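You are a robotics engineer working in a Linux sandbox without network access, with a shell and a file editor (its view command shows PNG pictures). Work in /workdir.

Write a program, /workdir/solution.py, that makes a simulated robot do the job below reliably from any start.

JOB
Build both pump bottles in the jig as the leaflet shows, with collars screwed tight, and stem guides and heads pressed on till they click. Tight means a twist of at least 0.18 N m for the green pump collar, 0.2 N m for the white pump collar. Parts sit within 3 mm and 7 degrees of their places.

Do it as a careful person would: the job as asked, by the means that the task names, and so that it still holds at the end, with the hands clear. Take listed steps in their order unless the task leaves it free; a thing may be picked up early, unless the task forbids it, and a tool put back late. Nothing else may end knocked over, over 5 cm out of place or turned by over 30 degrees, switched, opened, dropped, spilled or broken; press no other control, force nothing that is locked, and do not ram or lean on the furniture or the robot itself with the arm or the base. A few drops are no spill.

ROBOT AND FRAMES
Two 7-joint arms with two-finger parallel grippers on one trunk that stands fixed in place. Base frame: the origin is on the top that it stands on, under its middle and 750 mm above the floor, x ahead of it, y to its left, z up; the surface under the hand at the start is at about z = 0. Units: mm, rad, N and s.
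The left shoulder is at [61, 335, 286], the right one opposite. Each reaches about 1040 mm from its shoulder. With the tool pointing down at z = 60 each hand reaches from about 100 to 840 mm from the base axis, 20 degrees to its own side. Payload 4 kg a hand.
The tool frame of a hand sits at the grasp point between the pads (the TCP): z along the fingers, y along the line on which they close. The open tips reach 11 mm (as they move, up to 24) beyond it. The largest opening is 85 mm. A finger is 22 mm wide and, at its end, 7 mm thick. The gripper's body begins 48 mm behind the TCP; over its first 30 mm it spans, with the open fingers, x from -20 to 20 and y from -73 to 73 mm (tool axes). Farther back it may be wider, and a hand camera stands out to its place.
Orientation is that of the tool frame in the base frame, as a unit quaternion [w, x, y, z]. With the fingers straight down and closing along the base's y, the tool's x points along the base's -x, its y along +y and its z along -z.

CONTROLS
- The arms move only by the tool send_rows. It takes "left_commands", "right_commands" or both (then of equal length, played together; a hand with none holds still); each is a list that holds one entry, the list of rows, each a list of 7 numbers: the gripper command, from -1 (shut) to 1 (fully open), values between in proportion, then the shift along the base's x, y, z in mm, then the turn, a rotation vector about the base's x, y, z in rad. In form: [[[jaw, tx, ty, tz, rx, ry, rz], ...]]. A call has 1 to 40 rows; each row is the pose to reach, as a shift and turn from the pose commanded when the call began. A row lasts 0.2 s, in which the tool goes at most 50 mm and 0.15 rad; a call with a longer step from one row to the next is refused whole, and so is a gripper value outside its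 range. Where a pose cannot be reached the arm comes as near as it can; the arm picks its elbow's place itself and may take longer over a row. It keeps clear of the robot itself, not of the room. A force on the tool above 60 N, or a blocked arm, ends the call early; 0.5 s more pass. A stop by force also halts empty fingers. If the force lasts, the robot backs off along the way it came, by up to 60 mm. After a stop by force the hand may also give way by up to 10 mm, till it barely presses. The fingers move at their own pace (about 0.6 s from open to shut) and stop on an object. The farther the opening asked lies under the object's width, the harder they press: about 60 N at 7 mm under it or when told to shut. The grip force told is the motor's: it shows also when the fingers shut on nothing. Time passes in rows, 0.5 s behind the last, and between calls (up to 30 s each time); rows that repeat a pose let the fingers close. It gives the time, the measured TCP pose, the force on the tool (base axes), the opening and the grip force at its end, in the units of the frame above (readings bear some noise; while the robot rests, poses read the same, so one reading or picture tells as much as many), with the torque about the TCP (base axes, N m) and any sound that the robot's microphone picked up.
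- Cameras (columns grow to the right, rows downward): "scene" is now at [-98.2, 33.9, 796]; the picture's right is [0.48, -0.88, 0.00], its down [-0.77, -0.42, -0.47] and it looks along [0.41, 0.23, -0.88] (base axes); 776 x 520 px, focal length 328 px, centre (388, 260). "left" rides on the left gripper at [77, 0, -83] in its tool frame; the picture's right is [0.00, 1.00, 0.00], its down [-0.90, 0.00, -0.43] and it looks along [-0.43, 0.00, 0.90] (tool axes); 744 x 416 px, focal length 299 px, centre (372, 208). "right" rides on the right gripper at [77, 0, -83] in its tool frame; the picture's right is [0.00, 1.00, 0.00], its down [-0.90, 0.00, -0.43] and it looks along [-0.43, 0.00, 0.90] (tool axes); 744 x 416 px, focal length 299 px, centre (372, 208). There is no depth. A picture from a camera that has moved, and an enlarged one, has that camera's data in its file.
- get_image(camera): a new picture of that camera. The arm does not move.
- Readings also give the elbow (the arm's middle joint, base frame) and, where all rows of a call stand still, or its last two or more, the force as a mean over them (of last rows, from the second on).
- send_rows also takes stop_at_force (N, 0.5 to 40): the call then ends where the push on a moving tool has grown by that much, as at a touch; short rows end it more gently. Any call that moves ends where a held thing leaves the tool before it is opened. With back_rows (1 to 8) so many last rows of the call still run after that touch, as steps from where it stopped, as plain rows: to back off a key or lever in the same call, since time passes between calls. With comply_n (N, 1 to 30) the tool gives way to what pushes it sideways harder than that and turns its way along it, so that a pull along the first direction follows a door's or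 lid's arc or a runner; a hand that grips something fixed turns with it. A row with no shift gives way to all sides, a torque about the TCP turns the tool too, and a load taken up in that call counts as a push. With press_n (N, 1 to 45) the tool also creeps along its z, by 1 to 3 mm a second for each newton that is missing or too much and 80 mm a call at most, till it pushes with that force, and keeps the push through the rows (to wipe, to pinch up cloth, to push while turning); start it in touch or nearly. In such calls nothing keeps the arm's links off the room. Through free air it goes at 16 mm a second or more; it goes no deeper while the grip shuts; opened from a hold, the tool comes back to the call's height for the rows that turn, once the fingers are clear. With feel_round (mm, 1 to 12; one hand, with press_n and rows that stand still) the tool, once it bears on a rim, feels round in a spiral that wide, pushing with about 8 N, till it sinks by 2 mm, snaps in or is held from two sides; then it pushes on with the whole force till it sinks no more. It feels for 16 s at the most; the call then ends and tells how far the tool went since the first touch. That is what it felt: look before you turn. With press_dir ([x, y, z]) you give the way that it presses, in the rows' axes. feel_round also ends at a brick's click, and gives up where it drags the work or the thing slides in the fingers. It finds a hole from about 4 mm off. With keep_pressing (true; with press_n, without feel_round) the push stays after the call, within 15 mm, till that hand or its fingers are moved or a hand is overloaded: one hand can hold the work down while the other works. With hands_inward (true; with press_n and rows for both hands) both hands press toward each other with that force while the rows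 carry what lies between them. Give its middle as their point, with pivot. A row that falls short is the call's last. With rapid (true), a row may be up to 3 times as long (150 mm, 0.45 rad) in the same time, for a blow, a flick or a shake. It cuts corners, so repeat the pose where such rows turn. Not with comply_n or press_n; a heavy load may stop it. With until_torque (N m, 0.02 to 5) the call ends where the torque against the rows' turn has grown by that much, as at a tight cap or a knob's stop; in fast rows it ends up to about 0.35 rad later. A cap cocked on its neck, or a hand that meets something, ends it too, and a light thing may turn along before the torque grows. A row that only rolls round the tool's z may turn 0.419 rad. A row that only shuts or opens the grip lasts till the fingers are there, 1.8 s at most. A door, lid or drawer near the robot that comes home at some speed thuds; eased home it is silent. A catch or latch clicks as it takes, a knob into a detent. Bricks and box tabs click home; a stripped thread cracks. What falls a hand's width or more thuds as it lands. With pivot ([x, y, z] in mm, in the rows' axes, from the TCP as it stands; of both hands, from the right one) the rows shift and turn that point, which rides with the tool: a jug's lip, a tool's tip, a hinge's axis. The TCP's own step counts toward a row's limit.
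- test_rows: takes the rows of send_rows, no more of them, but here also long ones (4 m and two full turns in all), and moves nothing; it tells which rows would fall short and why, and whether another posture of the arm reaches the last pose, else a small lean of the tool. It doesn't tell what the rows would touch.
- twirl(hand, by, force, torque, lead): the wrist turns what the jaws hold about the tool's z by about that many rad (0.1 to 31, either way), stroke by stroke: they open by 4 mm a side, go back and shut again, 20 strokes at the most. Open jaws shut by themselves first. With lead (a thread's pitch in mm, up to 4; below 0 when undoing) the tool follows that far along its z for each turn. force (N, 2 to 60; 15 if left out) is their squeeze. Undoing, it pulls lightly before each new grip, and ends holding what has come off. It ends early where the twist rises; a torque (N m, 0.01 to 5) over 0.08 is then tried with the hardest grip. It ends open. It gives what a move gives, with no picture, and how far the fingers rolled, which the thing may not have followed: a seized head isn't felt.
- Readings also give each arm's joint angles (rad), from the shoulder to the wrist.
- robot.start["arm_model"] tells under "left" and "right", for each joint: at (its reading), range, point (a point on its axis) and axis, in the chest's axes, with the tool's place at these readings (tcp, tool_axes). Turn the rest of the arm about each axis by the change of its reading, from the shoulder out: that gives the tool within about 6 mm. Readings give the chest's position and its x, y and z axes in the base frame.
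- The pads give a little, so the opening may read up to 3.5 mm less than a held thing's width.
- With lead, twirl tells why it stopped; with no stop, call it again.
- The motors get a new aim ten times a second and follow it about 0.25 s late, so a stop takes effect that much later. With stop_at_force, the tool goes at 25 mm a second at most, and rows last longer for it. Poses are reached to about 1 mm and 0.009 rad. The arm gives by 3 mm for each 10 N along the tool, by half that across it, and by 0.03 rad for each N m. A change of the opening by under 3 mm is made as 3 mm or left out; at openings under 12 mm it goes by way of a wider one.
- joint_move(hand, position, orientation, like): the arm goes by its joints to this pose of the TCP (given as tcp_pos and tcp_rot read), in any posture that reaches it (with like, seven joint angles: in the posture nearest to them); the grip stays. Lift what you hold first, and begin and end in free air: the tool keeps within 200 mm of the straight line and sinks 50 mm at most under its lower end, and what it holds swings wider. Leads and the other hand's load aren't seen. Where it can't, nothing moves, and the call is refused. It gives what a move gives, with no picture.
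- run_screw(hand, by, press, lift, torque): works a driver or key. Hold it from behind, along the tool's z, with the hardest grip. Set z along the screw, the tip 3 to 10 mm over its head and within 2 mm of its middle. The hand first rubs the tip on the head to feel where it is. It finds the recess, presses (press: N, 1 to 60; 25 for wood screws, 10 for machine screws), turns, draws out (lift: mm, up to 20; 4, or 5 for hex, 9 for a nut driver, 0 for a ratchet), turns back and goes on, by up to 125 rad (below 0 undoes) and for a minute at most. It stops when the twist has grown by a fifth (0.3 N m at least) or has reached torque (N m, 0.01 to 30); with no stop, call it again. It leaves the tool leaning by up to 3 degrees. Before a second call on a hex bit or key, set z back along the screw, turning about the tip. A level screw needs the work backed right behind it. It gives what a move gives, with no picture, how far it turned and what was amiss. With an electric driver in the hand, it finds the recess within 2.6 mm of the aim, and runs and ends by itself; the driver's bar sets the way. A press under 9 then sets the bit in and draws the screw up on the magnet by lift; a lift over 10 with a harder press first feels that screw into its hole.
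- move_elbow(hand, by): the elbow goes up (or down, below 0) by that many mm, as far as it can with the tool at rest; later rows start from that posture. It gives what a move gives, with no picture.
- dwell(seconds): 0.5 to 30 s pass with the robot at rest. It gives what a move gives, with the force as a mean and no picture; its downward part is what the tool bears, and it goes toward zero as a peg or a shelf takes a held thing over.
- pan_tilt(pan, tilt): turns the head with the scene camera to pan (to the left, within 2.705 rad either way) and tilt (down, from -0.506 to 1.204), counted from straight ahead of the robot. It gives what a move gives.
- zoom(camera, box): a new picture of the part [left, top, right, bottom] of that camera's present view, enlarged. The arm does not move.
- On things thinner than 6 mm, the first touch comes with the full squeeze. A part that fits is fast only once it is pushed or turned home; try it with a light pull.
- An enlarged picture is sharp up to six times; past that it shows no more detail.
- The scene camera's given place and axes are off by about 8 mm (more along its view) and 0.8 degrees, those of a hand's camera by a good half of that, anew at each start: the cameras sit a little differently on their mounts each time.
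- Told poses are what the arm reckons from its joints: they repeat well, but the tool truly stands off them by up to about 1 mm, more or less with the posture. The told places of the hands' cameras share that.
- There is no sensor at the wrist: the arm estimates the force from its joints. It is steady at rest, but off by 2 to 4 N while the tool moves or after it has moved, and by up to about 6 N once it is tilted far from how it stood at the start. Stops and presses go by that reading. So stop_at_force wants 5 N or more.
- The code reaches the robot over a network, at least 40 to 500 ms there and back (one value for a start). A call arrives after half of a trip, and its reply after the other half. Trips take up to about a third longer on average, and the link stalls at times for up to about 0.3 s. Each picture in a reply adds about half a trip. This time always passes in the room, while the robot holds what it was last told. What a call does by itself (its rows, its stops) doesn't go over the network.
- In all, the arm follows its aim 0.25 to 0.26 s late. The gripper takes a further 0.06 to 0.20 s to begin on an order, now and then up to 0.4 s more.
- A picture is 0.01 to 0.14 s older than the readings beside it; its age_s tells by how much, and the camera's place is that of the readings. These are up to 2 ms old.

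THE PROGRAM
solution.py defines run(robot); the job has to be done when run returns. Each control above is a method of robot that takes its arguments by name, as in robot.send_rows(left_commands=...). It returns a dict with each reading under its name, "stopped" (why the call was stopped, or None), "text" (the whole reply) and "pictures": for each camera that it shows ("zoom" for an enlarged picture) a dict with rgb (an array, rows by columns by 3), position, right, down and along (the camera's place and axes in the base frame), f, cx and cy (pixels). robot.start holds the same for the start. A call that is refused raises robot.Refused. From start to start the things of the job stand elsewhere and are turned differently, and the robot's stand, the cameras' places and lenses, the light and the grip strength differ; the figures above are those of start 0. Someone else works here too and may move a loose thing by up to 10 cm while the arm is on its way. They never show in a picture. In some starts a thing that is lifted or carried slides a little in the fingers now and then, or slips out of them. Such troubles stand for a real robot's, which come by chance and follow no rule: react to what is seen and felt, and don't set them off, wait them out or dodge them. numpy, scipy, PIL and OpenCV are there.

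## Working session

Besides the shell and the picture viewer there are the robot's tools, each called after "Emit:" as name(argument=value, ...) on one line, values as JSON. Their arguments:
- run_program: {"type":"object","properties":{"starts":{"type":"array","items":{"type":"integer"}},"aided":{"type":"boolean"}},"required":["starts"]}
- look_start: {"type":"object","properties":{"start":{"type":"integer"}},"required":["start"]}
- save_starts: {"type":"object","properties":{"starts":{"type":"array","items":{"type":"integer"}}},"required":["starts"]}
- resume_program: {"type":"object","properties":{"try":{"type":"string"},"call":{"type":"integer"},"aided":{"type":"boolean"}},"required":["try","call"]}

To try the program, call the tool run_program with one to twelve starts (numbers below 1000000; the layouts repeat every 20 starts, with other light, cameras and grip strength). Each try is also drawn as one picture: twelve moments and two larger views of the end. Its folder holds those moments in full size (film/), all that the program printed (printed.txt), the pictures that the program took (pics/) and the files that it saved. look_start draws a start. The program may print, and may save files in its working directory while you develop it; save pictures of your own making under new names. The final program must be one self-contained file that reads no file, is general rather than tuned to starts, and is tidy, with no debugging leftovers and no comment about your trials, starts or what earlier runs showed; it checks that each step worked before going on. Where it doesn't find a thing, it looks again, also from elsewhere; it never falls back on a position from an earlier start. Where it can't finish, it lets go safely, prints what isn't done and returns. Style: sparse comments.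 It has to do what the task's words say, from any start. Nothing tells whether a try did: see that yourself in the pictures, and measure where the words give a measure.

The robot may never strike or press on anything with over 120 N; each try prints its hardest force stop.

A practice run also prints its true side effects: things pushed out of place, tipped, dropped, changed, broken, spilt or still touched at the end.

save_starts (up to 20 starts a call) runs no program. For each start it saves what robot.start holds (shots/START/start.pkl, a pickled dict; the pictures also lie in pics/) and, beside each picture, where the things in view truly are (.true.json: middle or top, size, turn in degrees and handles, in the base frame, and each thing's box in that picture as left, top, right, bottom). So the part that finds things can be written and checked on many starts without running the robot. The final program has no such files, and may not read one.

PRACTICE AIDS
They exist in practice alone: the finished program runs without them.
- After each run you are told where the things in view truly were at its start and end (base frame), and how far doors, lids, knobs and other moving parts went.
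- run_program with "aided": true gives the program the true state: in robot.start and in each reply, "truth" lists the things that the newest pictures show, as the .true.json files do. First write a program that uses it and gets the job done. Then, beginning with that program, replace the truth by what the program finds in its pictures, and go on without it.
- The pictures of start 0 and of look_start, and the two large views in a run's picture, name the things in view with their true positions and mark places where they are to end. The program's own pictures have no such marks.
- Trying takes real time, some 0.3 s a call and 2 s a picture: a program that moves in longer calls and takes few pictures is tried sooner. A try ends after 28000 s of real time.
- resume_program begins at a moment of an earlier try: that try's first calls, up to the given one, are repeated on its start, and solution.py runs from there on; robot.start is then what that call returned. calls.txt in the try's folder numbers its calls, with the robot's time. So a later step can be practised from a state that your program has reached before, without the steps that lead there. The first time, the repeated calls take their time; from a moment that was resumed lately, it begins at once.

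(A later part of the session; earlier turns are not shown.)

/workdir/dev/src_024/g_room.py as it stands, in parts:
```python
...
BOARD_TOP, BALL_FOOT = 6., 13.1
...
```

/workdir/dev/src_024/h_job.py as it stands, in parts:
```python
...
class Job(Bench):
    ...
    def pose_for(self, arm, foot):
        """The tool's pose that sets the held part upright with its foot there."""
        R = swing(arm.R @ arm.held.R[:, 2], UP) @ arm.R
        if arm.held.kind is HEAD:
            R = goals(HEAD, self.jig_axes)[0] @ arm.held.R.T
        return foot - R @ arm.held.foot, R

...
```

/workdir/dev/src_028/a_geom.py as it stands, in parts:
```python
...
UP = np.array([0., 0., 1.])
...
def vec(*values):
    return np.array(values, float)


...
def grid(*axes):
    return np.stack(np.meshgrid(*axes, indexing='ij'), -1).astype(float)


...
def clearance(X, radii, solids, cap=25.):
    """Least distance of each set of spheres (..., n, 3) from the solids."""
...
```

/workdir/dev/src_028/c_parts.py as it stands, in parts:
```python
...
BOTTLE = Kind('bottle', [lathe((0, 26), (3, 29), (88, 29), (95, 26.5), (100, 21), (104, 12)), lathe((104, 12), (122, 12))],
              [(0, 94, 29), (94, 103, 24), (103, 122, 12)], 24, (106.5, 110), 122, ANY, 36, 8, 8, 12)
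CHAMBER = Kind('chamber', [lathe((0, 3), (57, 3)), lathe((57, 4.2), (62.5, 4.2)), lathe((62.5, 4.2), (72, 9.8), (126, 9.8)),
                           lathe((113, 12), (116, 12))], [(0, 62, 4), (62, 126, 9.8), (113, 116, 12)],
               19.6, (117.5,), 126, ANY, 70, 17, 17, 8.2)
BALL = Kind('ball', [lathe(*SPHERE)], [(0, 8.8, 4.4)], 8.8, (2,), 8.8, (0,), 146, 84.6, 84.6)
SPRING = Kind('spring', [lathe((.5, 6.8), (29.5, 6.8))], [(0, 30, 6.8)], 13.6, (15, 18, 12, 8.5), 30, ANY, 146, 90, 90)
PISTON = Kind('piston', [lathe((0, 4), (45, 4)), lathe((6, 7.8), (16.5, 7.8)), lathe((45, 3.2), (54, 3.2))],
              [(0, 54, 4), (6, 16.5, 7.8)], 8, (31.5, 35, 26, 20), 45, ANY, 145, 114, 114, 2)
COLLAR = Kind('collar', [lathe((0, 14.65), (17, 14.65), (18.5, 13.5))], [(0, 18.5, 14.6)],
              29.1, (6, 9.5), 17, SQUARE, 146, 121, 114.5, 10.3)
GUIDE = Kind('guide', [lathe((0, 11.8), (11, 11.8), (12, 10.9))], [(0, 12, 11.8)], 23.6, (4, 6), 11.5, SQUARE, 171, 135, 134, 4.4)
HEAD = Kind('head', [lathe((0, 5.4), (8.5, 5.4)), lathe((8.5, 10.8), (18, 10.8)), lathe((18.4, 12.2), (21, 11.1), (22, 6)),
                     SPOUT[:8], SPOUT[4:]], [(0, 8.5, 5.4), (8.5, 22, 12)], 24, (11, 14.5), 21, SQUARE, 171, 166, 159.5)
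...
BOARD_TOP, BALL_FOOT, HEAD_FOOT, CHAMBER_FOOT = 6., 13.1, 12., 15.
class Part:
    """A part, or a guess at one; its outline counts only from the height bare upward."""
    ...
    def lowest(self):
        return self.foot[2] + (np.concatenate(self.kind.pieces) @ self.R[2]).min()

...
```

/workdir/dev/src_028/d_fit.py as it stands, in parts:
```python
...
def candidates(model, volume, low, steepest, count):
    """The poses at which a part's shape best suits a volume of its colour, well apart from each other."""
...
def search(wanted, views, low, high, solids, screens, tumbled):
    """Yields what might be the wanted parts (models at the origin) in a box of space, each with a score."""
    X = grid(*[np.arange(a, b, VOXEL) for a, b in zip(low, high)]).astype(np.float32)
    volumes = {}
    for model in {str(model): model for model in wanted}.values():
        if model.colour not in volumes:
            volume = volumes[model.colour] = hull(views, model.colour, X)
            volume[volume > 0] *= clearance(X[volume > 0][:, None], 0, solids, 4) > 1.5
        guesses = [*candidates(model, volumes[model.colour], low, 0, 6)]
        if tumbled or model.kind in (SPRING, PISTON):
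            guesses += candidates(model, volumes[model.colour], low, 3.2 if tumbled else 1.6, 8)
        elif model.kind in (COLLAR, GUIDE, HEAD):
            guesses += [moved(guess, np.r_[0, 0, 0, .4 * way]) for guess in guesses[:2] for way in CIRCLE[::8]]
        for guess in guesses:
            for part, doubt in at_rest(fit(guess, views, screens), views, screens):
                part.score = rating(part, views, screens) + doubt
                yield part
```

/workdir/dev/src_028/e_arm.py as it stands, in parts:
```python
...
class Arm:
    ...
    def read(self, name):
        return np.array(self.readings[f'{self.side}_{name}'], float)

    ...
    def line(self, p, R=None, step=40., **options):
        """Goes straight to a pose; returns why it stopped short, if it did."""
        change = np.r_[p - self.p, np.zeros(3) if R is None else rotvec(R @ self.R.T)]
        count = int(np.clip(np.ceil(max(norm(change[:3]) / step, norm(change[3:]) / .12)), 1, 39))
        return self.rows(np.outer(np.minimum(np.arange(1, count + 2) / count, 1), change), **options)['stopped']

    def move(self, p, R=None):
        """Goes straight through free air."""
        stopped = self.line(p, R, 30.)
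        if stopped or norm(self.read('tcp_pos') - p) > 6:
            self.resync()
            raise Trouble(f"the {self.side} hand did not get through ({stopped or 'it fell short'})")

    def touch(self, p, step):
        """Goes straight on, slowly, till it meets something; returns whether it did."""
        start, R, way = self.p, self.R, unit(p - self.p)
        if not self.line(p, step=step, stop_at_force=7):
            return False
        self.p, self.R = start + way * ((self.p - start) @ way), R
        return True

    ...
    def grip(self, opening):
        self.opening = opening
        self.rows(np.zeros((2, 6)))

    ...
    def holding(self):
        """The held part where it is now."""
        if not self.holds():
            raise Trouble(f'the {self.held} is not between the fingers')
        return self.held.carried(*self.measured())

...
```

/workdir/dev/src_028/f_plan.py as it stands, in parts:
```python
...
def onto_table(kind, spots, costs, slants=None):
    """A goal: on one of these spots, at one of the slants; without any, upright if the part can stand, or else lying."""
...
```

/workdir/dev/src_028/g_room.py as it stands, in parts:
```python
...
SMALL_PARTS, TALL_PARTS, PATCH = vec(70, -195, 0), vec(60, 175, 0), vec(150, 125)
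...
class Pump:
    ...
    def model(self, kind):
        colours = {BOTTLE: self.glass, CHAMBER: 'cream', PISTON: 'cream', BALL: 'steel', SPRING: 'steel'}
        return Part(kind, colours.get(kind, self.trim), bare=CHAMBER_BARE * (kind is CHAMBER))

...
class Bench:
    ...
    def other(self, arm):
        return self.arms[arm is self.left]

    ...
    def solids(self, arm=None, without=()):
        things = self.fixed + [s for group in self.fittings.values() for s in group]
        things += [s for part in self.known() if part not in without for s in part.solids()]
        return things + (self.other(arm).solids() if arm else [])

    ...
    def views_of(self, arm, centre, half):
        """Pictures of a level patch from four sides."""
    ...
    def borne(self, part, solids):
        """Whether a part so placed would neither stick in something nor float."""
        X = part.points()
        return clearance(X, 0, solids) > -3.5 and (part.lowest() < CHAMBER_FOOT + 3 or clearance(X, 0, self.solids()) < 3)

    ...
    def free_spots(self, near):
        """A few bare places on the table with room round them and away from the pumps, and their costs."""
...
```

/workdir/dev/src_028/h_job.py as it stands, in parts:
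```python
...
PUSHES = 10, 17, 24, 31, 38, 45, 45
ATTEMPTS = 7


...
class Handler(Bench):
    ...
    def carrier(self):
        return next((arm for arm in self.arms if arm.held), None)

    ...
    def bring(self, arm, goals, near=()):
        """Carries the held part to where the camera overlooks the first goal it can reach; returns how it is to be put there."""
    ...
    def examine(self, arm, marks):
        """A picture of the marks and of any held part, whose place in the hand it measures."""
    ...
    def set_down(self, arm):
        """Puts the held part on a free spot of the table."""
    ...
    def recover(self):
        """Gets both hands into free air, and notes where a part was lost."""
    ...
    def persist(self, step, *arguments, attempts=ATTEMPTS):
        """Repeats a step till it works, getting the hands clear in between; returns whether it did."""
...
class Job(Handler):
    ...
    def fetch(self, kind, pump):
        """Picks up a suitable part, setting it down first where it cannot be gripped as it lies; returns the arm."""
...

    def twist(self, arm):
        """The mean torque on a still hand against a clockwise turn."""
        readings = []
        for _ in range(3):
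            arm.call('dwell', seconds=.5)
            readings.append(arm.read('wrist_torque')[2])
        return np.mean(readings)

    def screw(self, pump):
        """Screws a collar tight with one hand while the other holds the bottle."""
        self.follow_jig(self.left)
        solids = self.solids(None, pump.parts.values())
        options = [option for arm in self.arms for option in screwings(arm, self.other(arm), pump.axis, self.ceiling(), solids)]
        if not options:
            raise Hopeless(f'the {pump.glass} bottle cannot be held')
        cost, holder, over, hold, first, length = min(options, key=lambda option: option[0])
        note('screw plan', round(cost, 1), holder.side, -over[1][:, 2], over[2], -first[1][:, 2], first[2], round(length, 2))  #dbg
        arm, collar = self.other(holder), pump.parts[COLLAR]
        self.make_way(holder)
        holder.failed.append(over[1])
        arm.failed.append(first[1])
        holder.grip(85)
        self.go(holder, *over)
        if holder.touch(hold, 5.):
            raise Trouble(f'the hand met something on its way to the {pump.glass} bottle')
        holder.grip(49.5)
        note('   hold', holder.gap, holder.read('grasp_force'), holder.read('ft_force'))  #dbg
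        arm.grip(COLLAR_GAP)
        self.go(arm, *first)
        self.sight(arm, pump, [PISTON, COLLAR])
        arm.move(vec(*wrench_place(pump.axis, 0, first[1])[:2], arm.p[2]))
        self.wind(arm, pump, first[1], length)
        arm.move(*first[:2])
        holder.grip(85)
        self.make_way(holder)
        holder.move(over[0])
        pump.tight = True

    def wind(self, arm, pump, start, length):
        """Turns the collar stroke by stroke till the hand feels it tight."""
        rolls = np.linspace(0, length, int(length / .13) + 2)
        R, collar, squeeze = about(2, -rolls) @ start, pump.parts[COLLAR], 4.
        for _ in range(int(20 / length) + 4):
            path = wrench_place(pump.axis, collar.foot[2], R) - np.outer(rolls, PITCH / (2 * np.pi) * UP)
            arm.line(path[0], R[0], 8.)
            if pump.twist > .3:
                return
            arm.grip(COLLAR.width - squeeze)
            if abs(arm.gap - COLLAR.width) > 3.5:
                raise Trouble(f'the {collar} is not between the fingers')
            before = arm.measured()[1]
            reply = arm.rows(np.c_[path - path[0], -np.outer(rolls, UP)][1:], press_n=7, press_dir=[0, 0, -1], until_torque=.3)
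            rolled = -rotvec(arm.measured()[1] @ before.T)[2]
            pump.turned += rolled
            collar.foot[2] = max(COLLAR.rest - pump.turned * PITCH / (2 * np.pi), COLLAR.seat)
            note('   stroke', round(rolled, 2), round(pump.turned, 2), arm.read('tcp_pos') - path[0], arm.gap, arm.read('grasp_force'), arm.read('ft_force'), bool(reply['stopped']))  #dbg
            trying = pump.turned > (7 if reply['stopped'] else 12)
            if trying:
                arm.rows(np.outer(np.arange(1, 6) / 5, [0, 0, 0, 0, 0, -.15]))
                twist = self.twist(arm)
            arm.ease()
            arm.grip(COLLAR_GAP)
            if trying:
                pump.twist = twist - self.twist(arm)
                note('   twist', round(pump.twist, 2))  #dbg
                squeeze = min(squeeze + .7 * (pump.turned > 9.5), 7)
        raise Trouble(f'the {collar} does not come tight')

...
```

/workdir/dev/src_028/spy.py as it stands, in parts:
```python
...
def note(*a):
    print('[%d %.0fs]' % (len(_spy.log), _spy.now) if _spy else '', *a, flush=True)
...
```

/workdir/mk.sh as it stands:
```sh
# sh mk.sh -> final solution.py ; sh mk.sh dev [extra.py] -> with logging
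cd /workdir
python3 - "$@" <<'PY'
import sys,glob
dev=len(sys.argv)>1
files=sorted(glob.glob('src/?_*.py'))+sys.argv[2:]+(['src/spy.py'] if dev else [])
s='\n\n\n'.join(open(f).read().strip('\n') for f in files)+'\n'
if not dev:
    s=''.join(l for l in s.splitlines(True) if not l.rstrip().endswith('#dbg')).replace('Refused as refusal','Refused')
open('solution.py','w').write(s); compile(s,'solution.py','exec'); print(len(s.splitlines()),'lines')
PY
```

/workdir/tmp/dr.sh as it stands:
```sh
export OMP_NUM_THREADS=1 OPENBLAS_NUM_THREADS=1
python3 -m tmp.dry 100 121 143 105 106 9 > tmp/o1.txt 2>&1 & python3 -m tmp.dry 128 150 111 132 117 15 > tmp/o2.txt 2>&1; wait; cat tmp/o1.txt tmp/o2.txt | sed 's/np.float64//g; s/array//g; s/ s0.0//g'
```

```bash
cd /workdir && f(){ sed 's/^\[\([0-9]*\) [0-9]*s\]/\1/; s/np.float64//g; s/  */ /g; s/\[ /[/g; s/ \]/]/g' | cut -c1-170; }; for s in 210 213 214 208; do echo == $s; grep -v "TEXT.*stopped in row.*asked" runs/028_start$s/out.txt | grep -B6 -A5 TROUBLE | grep -v "stroke\|twist\|press " | f; done
```

```text
== 210
227 sight [0.1 0.1 0.] 0.86 [278.41 347.47] [74]
230 felt [0. 0.] [-0.33 0.06] 113.1 [-0.7 -2. 2.8]
235 check piston [0.13 -0.36 -2.78 -0. 0. 0.] 0.72
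241 take piston right cost 0.8 slant 0.00 21.0 [206.55 171.46 0.] [-0.25 -1.01 -0. -0. -0. -0.] 0.46
244 gap 0.0 31.6 [-0.38 0.09 28.7]
the piston is not between the fingers
244 TROUBLE 
256 found piston [208.37 183.63 10.07] [-0.14 -0.98 -0.11] 0.87
261 take piston right cost 4.6 slant 1.57 21.0 [208.73 183.53 12.17] [0.36 0.06 0.9 0.04 -0.01 -0.] 1.0
264 gap 7.6 42.8 [15.21 0.27 21.35]
268 in hand True [-2.5 4.5 -0.06] 0.9 [-2.7 0.15 5.22 0. -0.06 0.]
270 in hand False [0. 0. 0.] 0.88 [-0.01 0.02 0.04 0. 0. -0.]
--
604 gap 23.2 42.7 [0.75 0.06 23.34]
608 in hand False [0. -0.5 0.] 0.92 [-0.07 0.13 -0.39 0. -0. -0.]
611 set down white guide [378.15 -39.22 0.89] [378.04 -39.82 0.] [0. 0. 1.]
618 take white guide right cost 1.8 slant 0.20 36.6 [379.16 -39.41 0.04] [1.02 -0.19 0. 0. 0. -0.] 0.99
621 gap 0.0 32.1 [-0.46 0.33 23.44]
the white guide is not between the fingers
621 TROUBLE 
633 found white guide [318.09 -94.76 0.02] [-0. 0. 1.] 0.95
638 take white guide right cost 4.8 slant 0.80 36.6 [318.11 -95.09 0.02] [0.01 -0.33 0. 0. 0. 0.] 1.0
641 gap 23.2 42.2 [-5.67 -0.23 24.68]
645 in hand False [0. 0. 0.] 0.98 [0.34 0.23 -0.26 0. -0. 0.]
648 set down white guide [398.03 -39.65 0.48] [398.04 -39.82 0.] [0. 0. 1.]
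== 213
479 take white collar left cost 0.4 slant 0.00 42.1 [366.38 31.9 6.02] [-1.47 -0.49 -0. 0. -0. 0.] 0.0
the white collar is not where it was
479 TROUBLE 
491 found white collar [381.69 97.69 6.] [0. 0. 1.] 0.84
496 take white collar right cost 0.2 slant 0.00 42.1 [381.31 97.77 6.02] [-0.38 0.08 0.02 0. 0. -0.] 0.94
499 gap 29.2 26.7 [0.14 0.17 20.03]
504 in hand False [0. -1.5 0.] 0.81 [-0.41 0.06 -0.79 -0. 0. -0.]
504 sight [-0.1 -0.2 0.] 0.8 [277.27 202.12] [92]
--
671 take white guide left cost 1.0 slant 0.00 36.6 [412.63 25.85 6.] [0.6 0.36 -0.01 0. 0. -0.] 0.96
674 gap 23.5 27.4 [0.13 -0.54 22.2]
676 TEXT send_rows ['stopped in row 4 (left hand): the held thing left the tool; the commanded pose is now the measured one']
the white guide is not between the fingers
676 TROUBLE 
689 found white guide [425.37 25.08 6.01] [0. 0. 1.] 0.75
694 take white guide right cost 1.0 slant 0.00 36.6 [425.53 25.55 6.01] [0.17 0.48 0. 0. 0. -0.] 0.92
697 gap 23.5 26.7 [-0.23 -0.34 22.09]
701 in hand False [0. 0. 0.] 0.97 [0.17 0.1 -0.46 0. -0. 0.]
701 sight [0. 0.2 0.] 0.82 [277.07 203.42] [138]
== 214
486 TEXT send_rows ['heard: snap']
494 take white guide left cost 1.8 slant 0.00 36.6 [411.13 125.25 5.64] [0.35 -0.06 0.82 -0.06 -0. 0.] 0.52
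497 gap 0.0 34.9 [0.57 -0.01 21.99]
the white guide is not between the fingers
497 TROUBLE 
510 found white guide [419.4 201.4 0.] [0. 0. 1.] 0.96
515 take white guide right cost 1.0 slant 0.00 36.6 [419.5 201.26 0.01] [0.1 -0.14 0.01 -0. 0. 0.] 0.96
518 gap 23.2 43.8 [-0.38 -0.31 22.29]
520 TEXT send_rows ['heard: thud', 'stopped in row 6 (right hand): the held thing left the tool; the commanded pose is now the measured one']
the white guide is not between the fingers
520 TROUBLE 
533 found white guide [440.41 192.93 0.01] [-0. 0. 1.] 0.83
538 take white guide left cost 0.9 slant 0.00 36.6 [440.08 193.1 0.01] [-0.32 0.16 0.01 -0. 0. -0.] 0.94
541 gap 23.6 44.1 [-0.44 -0.17 21.69]
545 in hand False [0. -0.5 0.] 0.8 [-0.15 -0.09 -0.36 0. -0. -0.]
545 sight [0.3 0. 0.] 0.77 [277.46 202.97] [140]
== 208
183 gap 13.2 51.5 [-0.05 -0.09 24.94]
187 sight [1. -0.2 0.] 0.86 [279.24 297.04] [80]
190 felt [0. 0.] [0.05 0.06] 129.5 [0.5 -0.6 1.2]
194 bore spring 0.85
200 take spring left cost 6.6 slant 1.08 26.6 [320.99 149.52 6.8] [0.09 -2.57 -0. 0. -0. -0.02] 0.66
the fingers met something on their way to the spring
202 TROUBLE 
210 take spring left cost 6.6 slant 1.57 26.6 [323.11 119.96 6.8] [-0.46 -0.18 -0. 0. 0. 0.03] 0.68
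213 gap 12.8 52.2 [11.22 -0.1 22.86]
218 sight [0.6 1.3 0.] 0.85 [278.9 204.26] [45]
221 felt [0. 0.] [-0.38 0.3] 129.4 [2.6 1.6 -5.9]
226 bore spring 0.7
```

```bash
cd /workdir && python3 - <<'PY'
def edit(p,*pairs):
    s=open(p).read()
    for a,b in pairs:
        assert s.count(a)==1,(a,s.count(a))
        s=s.replace(a,b)
    open(p,'w').write(s)
s=open('src/h_job.py').read()
i=s.index("    def twist(self"); j=s.index("    def screw(self")
edit('src/h_job.py',(s[i:j],'''    def twists(self, arm):
        """The torque against a clockwise turn, as the turning and as the holding hand feel it."""
        return vec(arm.read('wrist_torque')[2], -self.other(arm).read('wrist_torque')[2])

'''),
('''                twist = self.twist(arm)
''','''                twists = self.twists(arm)
'''),
('''                pump.twist = twist - self.twist(arm)
                note('   twist', round(pump.twist, 2))  #dbg
                squeeze = min(squeeze + .7 * (pump.turned > 9.5), 7)
''','''                pump.twist = min(twists - self.twists(arm))
                note('   twist', twists - self.twists(arm), round(pump.twist, 2))  #dbg
                squeeze = min(squeeze + (pump.turned > 9.5), 10)
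'''),
("            if pump.twist > .3:\n","            if pump.twist > TIGHT:\n"),
("ATTEMPTS = 7\n","TIGHT = .32\nATTEMPTS = 7\n"))
edit('src/d_fit.py',("            guesses += candidates(model, volumes[model.colour], low, 3.2 if tumbled else 1.6, 8)\n",
"            guesses += candidates(Part(model.kind, model.colour), volumes[model.colour], low, 3.2 if tumbled else 1.6, 8)\n"))
edit('src/g_room.py',("        return clearance(X, 0, solids) > -3.5 and (part.lowest() < CHAMBER_FOOT + 3 or clearance(X, 0, self.solids()) < 3)",
"        stuck = min(clearance(X, 0, solids), part.lowest()) < -3.5\n        return not stuck and (part.lowest() < CHAMBER_FOOT + 3 or clearance(X, 0, self.solids()) < 3)"))
PY
cat > dev/drop.py <<'E'
class Job(Job):
    def drop(self, kind, pump, rng):
        arm = self.carrier() or self.fetch(kind, pump)
        if kind is BALL and pump is self.pumps[0]:
            spots, costs = self.free_spots(arm.p)
            if rng.random() < .5 and 'pegs' in self.fittings:
                b = self.fittings['parts board'][0]
                X = b.centre + grid(np.arange(-110, 111, 10), np.arange(-50, 51, 10), [BOARD_TOP]).reshape(-1, 3) @ b.R.T
                room = clearance(X[:, None] + 3 * UP, 0, [s for s in self.solids()[1:] if s is not b], 70.)
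                spots = X[[room.argmax()]]; costs = vec(0)
            way = self.bring(arm, [onto_table(kind, spots[:1], costs[:1])])
            p, R = arm.pose_for(way.foot, way.axes)
            arm.move(vec(*p[:2], arm.p[2]), R); arm.move(p + 30 * UP); arm.touch(p - 2 * UP, 2.)
        else:
            toward = (vec(*pump.axis, 0) - arm.p) * vec(1, 1, 0)
            if rng.random() < .5 and kind is not BALL:
                arm.line(arm.p + rng.uniform(0, .7) * toward)
            else:
                arm.line(arm.p - rng.uniform(0, 1) * min(arm.holding().lowest() - 45, 120) * UP)
        note('DROP', arm.held, arm.holding().foot, arm.holding().R[:, 2])
        arm.grip(kind.width + 10)
        self.upset = True

    def refetch(self, kind, pump):
        arm = self.carrier() or self.fetch(kind, pump)
        self.examine(arm, [])
        note('REFETCHED', arm.held, arm.holding().foot, arm.holding().R[:, 2])
        self.set_down(arm)

    def build(self):
        self.persist(self.explore, attempts=3)
        rng = np.random.default_rng(int(abs(self.left.correction).sum() * 1000))
        order = [(k, self.pumps[rng.integers(2)]) for k in (HEAD, COLLAR, GUIDE, PISTON, SPRING, CHAMBER, BOTTLE)] + [(BALL, p) for p in self.pumps]
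        for kind, pump in order:
            try:
                hidden = [p for p in self.loose if str(p) == str(pump.model(kind))][1:]
                twin = self.ways_in
                self.ways_in = lambda part, pump: [] if part in hidden else twin(part, pump)
                rearrange = self.rearrange
                self.rearrange = lambda parts: rearrange([p for p in parts if p not in hidden])
                self.persist(self.drop, kind, pump, rng, attempts=2)
                if kind is BALL:
                    self.recover()
                    for c in (self.last_seen[kind], self.jig + SMALL_PARTS):
                        self.views_of(self.right, vec(*c[:2], 15), PATCH); note('BALLVIEWS')
                else:
                    note('RESULT', kind.name, self.persist(self.refetch, kind, pump, attempts=4))
            except (Hopeless, Trouble) as e:
                note('RESULT', kind.name, 'hopeless', e); self.upset = True
            except Exception:
                note('RESULT', kind.name, 'crash', traceback.format_exc()); self.upset = True
            del self.ways_in, self.rearrange
E
sh mk.sh dev dev/drop.py
```

```text
2169 lines
```

```bash
cd /workdir && sed -i 's/^                hidden = \[p for/                if kind is BALL: self.hunt = lambda *a: None\n&/' dev/drop.py && sh mk.sh dev dev/drop.py
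```

```text
2170 lines
```

Emit:
run_program(starts=[216,217,218,219,229,235], aided=true)

```text
start 216: the program ran to its end; ended at 1158 s after 469 calls; force stops 0; side effects: none; picture: runs/029_start216/film.png
truly, at the start (base frame, mm): empty blue bottle middle [235.0, 436.0, 64.0], turned 132.0 degrees; pump chamber middle [443.0, 481.0, 78.0], turned -5.0 degrees; valve ball middle [252.0, 85.0, 17.0], turned 0.0 degrees; pump spring middle [323.0, -9.0, 15.0], turned -167.0 degrees; pump piston middle [325.0, 55.0, 33.0], turned 71.0 degrees; empty brown bottle middle [377.0, 489.0, 67.0], turned 68.0 degrees; pump chamber middle [436.0, 412.0, 78.0], turned -5.0 degrees; valve ball middle [252.0, 25.0, 17.0], turned 0.0 degrees; pump spring middle [359.0, -15.0, 15.0], turned 4.0 degrees; pump piston middle [445.0, 101.0, 33.0], turned -169.0 degrees; green pump collar middle [405.0, 52.0, 15.0], turned -96.0 degrees; green stem guide middle [379.0, 128.0, 10.0], turned 88.0 degrees; green spout head middle [452.0, 37.0, 23.0], turned -90.0 degrees; white pump collar middle [308.0, 100.0, 15.0], turned 71.0 degrees; white stem guide middle [272.0, -27.0, 6.0], turned 170.0 degrees; white spout head middle [410.0, -32.0, 11.0], turned 116.0 degrees
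truly, at the end (base frame, mm): 
[467 1150s]    set down brown bottle [198.84 -50.75  -0.39] [198.86 -50.69   0.  ] [0. 0. 1.]
[470 1157s] cpu 156

start 217: the program ran to its end; ended at 1363 s after 474 calls; force stops 0; side effects: none; picture: runs/029_start217/film.png
truly, at the start (base frame, mm): empty blue bottle middle [280.0, 423.0, 67.0], turned -5.0 degrees; pump chamber middle [430.0, 483.0, 78.0], turned -5.0 degrees; valve ball middle [252.0, 85.0, 17.0], turned 0.0 degrees; pump spring middle [290.0, -25.0, 15.0], turned -103.0 degrees; pump piston middle [338.0, 54.0, 33.0], turned -86.0 degrees; empty brown bottle middle [335.0, 492.0, 67.0], turned -5.0 degrees; pump chamber middle [424.0, 413.0, 78.0], turned -5.0 degrees; valve ball middle [252.0, 25.0, 17.0], turned 0.0 degrees; pump spring middle [245.0, 53.0, 21.0], turned 25.0 degrees; pump piston middle [301.0, 37.0, 33.0], turned -54.0 degrees; green pump collar middle [337.0, -25.0, 9.0], turned 174.0 degrees; green stem guide middle [373.0, 57.0, 12.0], turned 169.0 degrees; green spout head middle [452.0, 37.0, 23.0], turned -90.0 degrees; white pump collar middle [334.0, 126.0, 14.0], turned -2.0 degrees; white stem guide middle [391.0, 117.0, 12.0], turned -69.0 degrees; white spout head middle [452.0, 97.0, 23.0], turned -90.0 degrees
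truly, at the end (base frame, mm): empty blue bottle middle [279.0, 423.0, 67.0], turned -5.0 degrees; pump chamber middle [453.0, 332.0, 9.0], turned -36.0 degrees; valve ball middle [283.0, 78.0, 11.0], turned 108.0 degrees; pump spring middle [278.0, -50.0, 15.0], turned -161.0 degrees; pump piston middle [219.0, -70.0, 27.0], turned -118.0 degrees; empty brown bottle middle [475.0, 271.0, 61.0], turned -72.0 degrees; pump chamber middle [424.0, 413.0, 78.0], turned -5.0 degrees; valve ball middle [198.0, -30.0, 5.0], turned -28.0 degrees; pump spring middle [245.0, 54.0, 21.0], turned 24.0 degrees; pump piston middle [301.0, 38.0, 33.0], turned -54.0 degrees; green pump collar middle [438.0, -91.0, 9.0], turned -2.0 degrees; green stem guide middle [438.0, 210.0, 6.0], turned -172.0 degrees; green spout head middle [452.0, 37.0, 23.0], turned -90.0 degrees; white pump collar middle [335.0, 127.0, 14.0], turned -2.0 degrees; white stem guide middle [372.0, 115.0, 12.0], turned -95.0 degrees; white spout head middle [387.0, 131.0, 11.0], turned 142.0 degrees
Both pumps are built.
[475 1363s] cpu 485

start 218: the program ran to its end; ended at 1394 s after 510 calls; force stops 0; side effects: none; picture: runs/029_start218/film.png
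truly, at the start (base frame, mm): empty blue bottle middle [346.0, 406.0, 67.0], turned 176.0 degrees; pump chamber middle [412.0, 475.0, 78.0], turned -7.0 degrees; valve ball middle [245.0, 92.0, 17.0], turned 4.0 degrees; pump spring middle [298.0, 99.0, 21.0], turned -86.0 degrees; pump piston middle [403.0, -23.0, 27.0], turned -126.0 degrees; empty brown bottle middle [305.0, 515.0, 67.0], turned -150.0 degrees; pump chamber middle [404.0, 406.0, 78.0], turned -7.0 degrees; valve ball middle [249.0, 32.0, 17.0], turned 4.0 degrees; pump spring middle [452.0, -27.0, 15.0], turned -158.0 degrees; pump piston middle [302.0, 62.0, 33.0], turned -40.0 degrees; green pump collar middle [345.0, 54.0, 15.0], turned -10.0 degrees; green stem guide middle [289.0, 2.0, 10.0], turned 28.0 degrees; green spout head middle [448.0, 58.0, 23.0], turned -86.0 degrees; white pump collar middle [337.0, 123.0, 15.0], turned -41.0 degrees; white stem guide middle [392.0, 98.0, 12.0], turned 69.0 degrees; white spout head middle [444.0, 118.0, 23.0], turned -86.0 degrees
truly, at the end (base frame, mm): empty blue bottle middle [305.0, 425.0, 35.0], turned 179.0 degrees; pump chamber middle [459.0, 339.0, 9.0], turned 6.0 degrees; valve ball middle [244.0, 155.0, 5.0], turned -20.0 degrees; pump spring middle [298.0, 99.0, 21.0], turned -86.0 degrees; pump piston middle [439.0, 229.0, 6.0], turned -143.0 degrees; empty brown bottle middle [306.0, 515.0, 67.0], turned -150.0 degrees; pump chamber middle [405.0, 406.0, 78.0], turned -6.0 degrees; pump spring middle [459.0, -50.0, 15.0], turned -160.0 degrees; pump piston middle [302.0, 62.0, 33.0], turned -40.0 degrees; green pump collar middle [338.0, -69.0, 9.0], turned -48.0 degrees; green stem guide middle [268.0, 144.0, 6.0],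 turned 81.0 degrees; green spout head middle [448.0, 58.0, 23.0], turned -86.0 degrees; white pump collar middle [339.0, 124.0, 15.0], turned -42.0 degrees; white stem guide middle [392.0, 98.0, 12.0], turned 69.0 degrees; white spout head middle [507.0, 256.0, 11.0], turned 64.0 degrees
Both pumps are built.
[511 1393s] cpu 453

start 219: the program ran to its end; ended at 1857 s after 587 calls; force stops 0; side effects: none; picture: runs/029_start219/film.png
truly, at the start (base frame, mm): empty blue bottle middle [238.0, 424.0, 67.0], turned -7.0 degrees; pump chamber middle [390.0, 478.0, 78.0], turned -7.0 degrees; valve ball middle [252.0, 85.0, 17.0], turned 0.0 degrees; pump spring middle [325.0, -14.0, 15.0], turned 59.0 degrees; pump piston middle [337.0, 127.0, 27.0], turned 39.0 degrees; empty brown bottle middle [234.0, 508.0, 67.0], turned -25.0 degrees; pump chamber middle [382.0, 408.0, 78.0], turned -7.0 degrees; valve ball middle [252.0, 25.0, 17.0], turned 0.0 degrees; pump spring middle [279.0, 69.0, 21.0], turned -128.0 degrees; pump piston middle [322.0, 58.0, 33.0], turned 148.0 degrees; green pump collar middle [372.0, 25.0, 15.0], turned 0.0 degrees; green stem guide middle [412.0, 85.0, 12.0], turned 0.0 degrees; green spout head middle [452.0, 37.0, 23.0], turned -90.0 degrees; white pump collar middle [372.0, 85.0, 15.0], turned 0.0 degrees; white stem guide middle [448.0, -23.0, 6.0], turned 114.0 degrees; white spout head middle [452.0, 97.0, 23.0], turned -90.0 degrees
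truly, at the end (base frame, mm): empty blue bottle middle [225.0, 456.0, 67.0], turned 0.0 degrees; pump chamber middle [462.0, 358.0, 9.0], turned 26.0 degrees; valve ball middle [276.0, 96.0, 11.0], turned -147.0 degrees; pump spring middle [276.0, 208.0, 15.0], turned 45.0 degrees; pump piston middle [288.0, 34.0, 12.0], turned -57.0 degrees; empty brown bottle middle [438.0, 309.0, 61.0], turned -15.0 degrees; pump chamber middle [381.0, 408.0, 78.0], turned -7.0 degrees; valve ball middle [392.0, 10.0, 11.0], turned -30.0 degrees; pump spring middle [197.0, -69.0, 15.0], turned 5.0 degrees; pump piston middle [299.0, -89.0, 6.0], turned -22.0 degrees; green pump collar middle [437.0, 211.0, 9.0], turned 45.0 degrees; green stem guide middle [398.0, -90.0, 6.0], turned -8.0 degrees; green spout head middle [452.0, 37.0, 23.0], turned -90.0 degrees; white pump collar middle [372.0, 85.0, 15.0], turned 0.0 degrees; white stem guide middle [448.0, -23.0, 6.0], turned 114.0 degrees; white spout head middle [430.0, 114.0, 12.0], turned -96.0 degrees
Both pumps are built.
[588 1857s] cpu 521

start 229: the program ran to its end; ended at 1059 s after 445 calls; force stops 0; side effects: none; picture: runs/029_start229/film.png
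truly, at the start (base frame, mm): empty blue bottle middle [247.0, 389.0, 67.0], turned 93.0 degrees; pump chamber middle [429.0, 489.0, 78.0], turned 1.0 degrees; valve ball middle [252.0, 85.0, 17.0], turned 0.0 degrees; pump spring middle [413.0, 74.0, 21.0], turned -19.0 degrees; pump piston middle [360.0, 127.0, 27.0], turned -153.0 degrees; empty brown bottle middle [279.0, 469.0, 67.0], turned -12.0 degrees; pump chamber middle [430.0, 419.0, 78.0], turned 1.0 degrees; valve ball middle [252.0, 25.0, 17.0], turned 0.0 degrees; pump spring middle [231.0, 59.0, 21.0], turned -47.0 degrees; pump piston middle [273.0, -13.0, 27.0], turned 150.0 degrees; green pump collar middle [372.0, 25.0, 15.0], turned 0.0 degrees; green stem guide middle [294.0, 126.0, 11.0], turned 167.0 degrees; green spout head middle [311.0, 36.0, 17.0], turned -1.0 degrees; white pump collar middle [372.0, 85.0, 15.0], turned 0.0 degrees; white stem guide middle [351.0, -26.0, 6.0], turned -101.0 degrees; white spout head middle [452.0, 97.0, 23.0], turned -90.0 degrees
truly, at the end (base frame, mm): empty blue bottle middle [234.0, 381.0, 64.0], turned 74.0 degrees; pump chamber middle [365.0, 352.0, 15.0], turned 77.0 degrees; valve ball middle [252.0, 46.0, 11.0], turned 0.0 degrees; pump spring middle [413.0, 74.0, 21.0], turned -19.0 degrees; pump piston middle [418.0, -89.0, 6.0], turned 115.0 degrees; empty brown bottle middle [284.0, 265.0, 63.0], turned -5.0 degrees; pump chamber middle [512.0, 286.0, 9.0], turned 177.0 degrees; pump spring middle [298.0, -90.0, 15.0], turned -168.0 degrees; pump piston middle [273.0, -13.0, 27.0], turned 150.0 degrees; green pump collar middle [438.0, 210.0, 9.0], turned 0.0 degrees; green stem guide middle [438.0, 310.0, 6.0], turned 169.0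 degrees; green spout head middle [278.0, 71.0, 18.0], turned -1.0 degrees; white pump collar middle [372.0, 85.0, 15.0], turned 0.0 degrees; white stem guide middle [351.0, -26.0, 6.0], turned -101.0 degrees; white spout head middle [452.0, 97.0, 23.0], turned -90.0 degrees
Both pumps are built.
[446 1059s] cpu 146

start 235: the program ran to its end; ended at 1437 s after 531 calls; force stops 0; side effects: none; picture: runs/029_start235/film.png
truly, at the start (base frame, mm): empty blue bottle middle [232.0, 415.0, 67.0], turned 94.0 degrees; pump chamber middle [356.0, 480.0, 78.0], turned -9.0 degrees; valve ball middle [252.0, 85.0, 17.0], turned 0.0 degrees; pump spring middle [236.0, 112.0, 21.0], turned 115.0 degrees; pump piston middle [302.0, -27.0, 27.0], turned 10.0 degrees; empty brown bottle middle [251.0, 510.0, 67.0], turned 78.0 degrees; pump chamber middle [345.0, 410.0, 78.0], turned -9.0 degrees; valve ball middle [252.0, 25.0, 17.0], turned 0.0 degrees; pump spring middle [322.0, 7.0, 21.0], turned -160.0 degrees; pump piston middle [375.0, 16.0, 33.0], turned 161.0 degrees; green pump collar middle [447.0, -22.0, 9.0], turned 155.0 degrees; green stem guide middle [412.0, 85.0, 12.0], turned 0.0 degrees; green spout head middle [452.0, 37.0, 23.0], turned -90.0 degrees; white pump collar middle [230.0, -19.0, 9.0], turned 53.0 degrees; white stem guide middle [420.0, 128.0, 10.0], turned -116.0 degrees; white spout head middle [332.0, 114.0, 17.0], turned -112.0 degrees
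truly, at the end (base frame, mm): empty blue bottle middle [221.0, 437.0, 67.0], turned 64.0 degrees; pump chamber middle [306.0, 367.0, 10.0], turned 96.0 degrees; valve ball middle [255.0, 84.0, 17.0], turned 0.0 degrees; pump piston middle [285.0, 137.0, 9.0], turned 36.0 degrees; empty brown bottle middle [165.0, 347.0, 28.0], turned -114.0 degrees; pump chamber middle [422.0, 323.0, 14.0], turned 26.0 degrees; valve ball middle [197.0, -49.0, 5.0], turned -60.0 degrees; pump spring middle [324.0, 6.0, 21.0], turned -160.0 degrees; pump piston middle [258.0, -70.0, 27.0], turned 161.0 degrees; green pump collar middle [447.0, -22.0, 9.0], turned 155.0 degrees; green stem guide middle [414.0, 84.0, 12.0], turned 0.0 degrees; green spout head middle [455.0, 36.0, 23.0], turned -90.0 degrees; white pump collar middle [359.0, -90.0, 9.0], turned -55.0 degrees; white stem guide middle [419.0, 190.0, 6.0], turned -13.0 degrees; white spout head middle [315.0, 121.0, 12.0], turned -103.0 degrees
Both pumps are built.
[532 1437s] cpu 491
```

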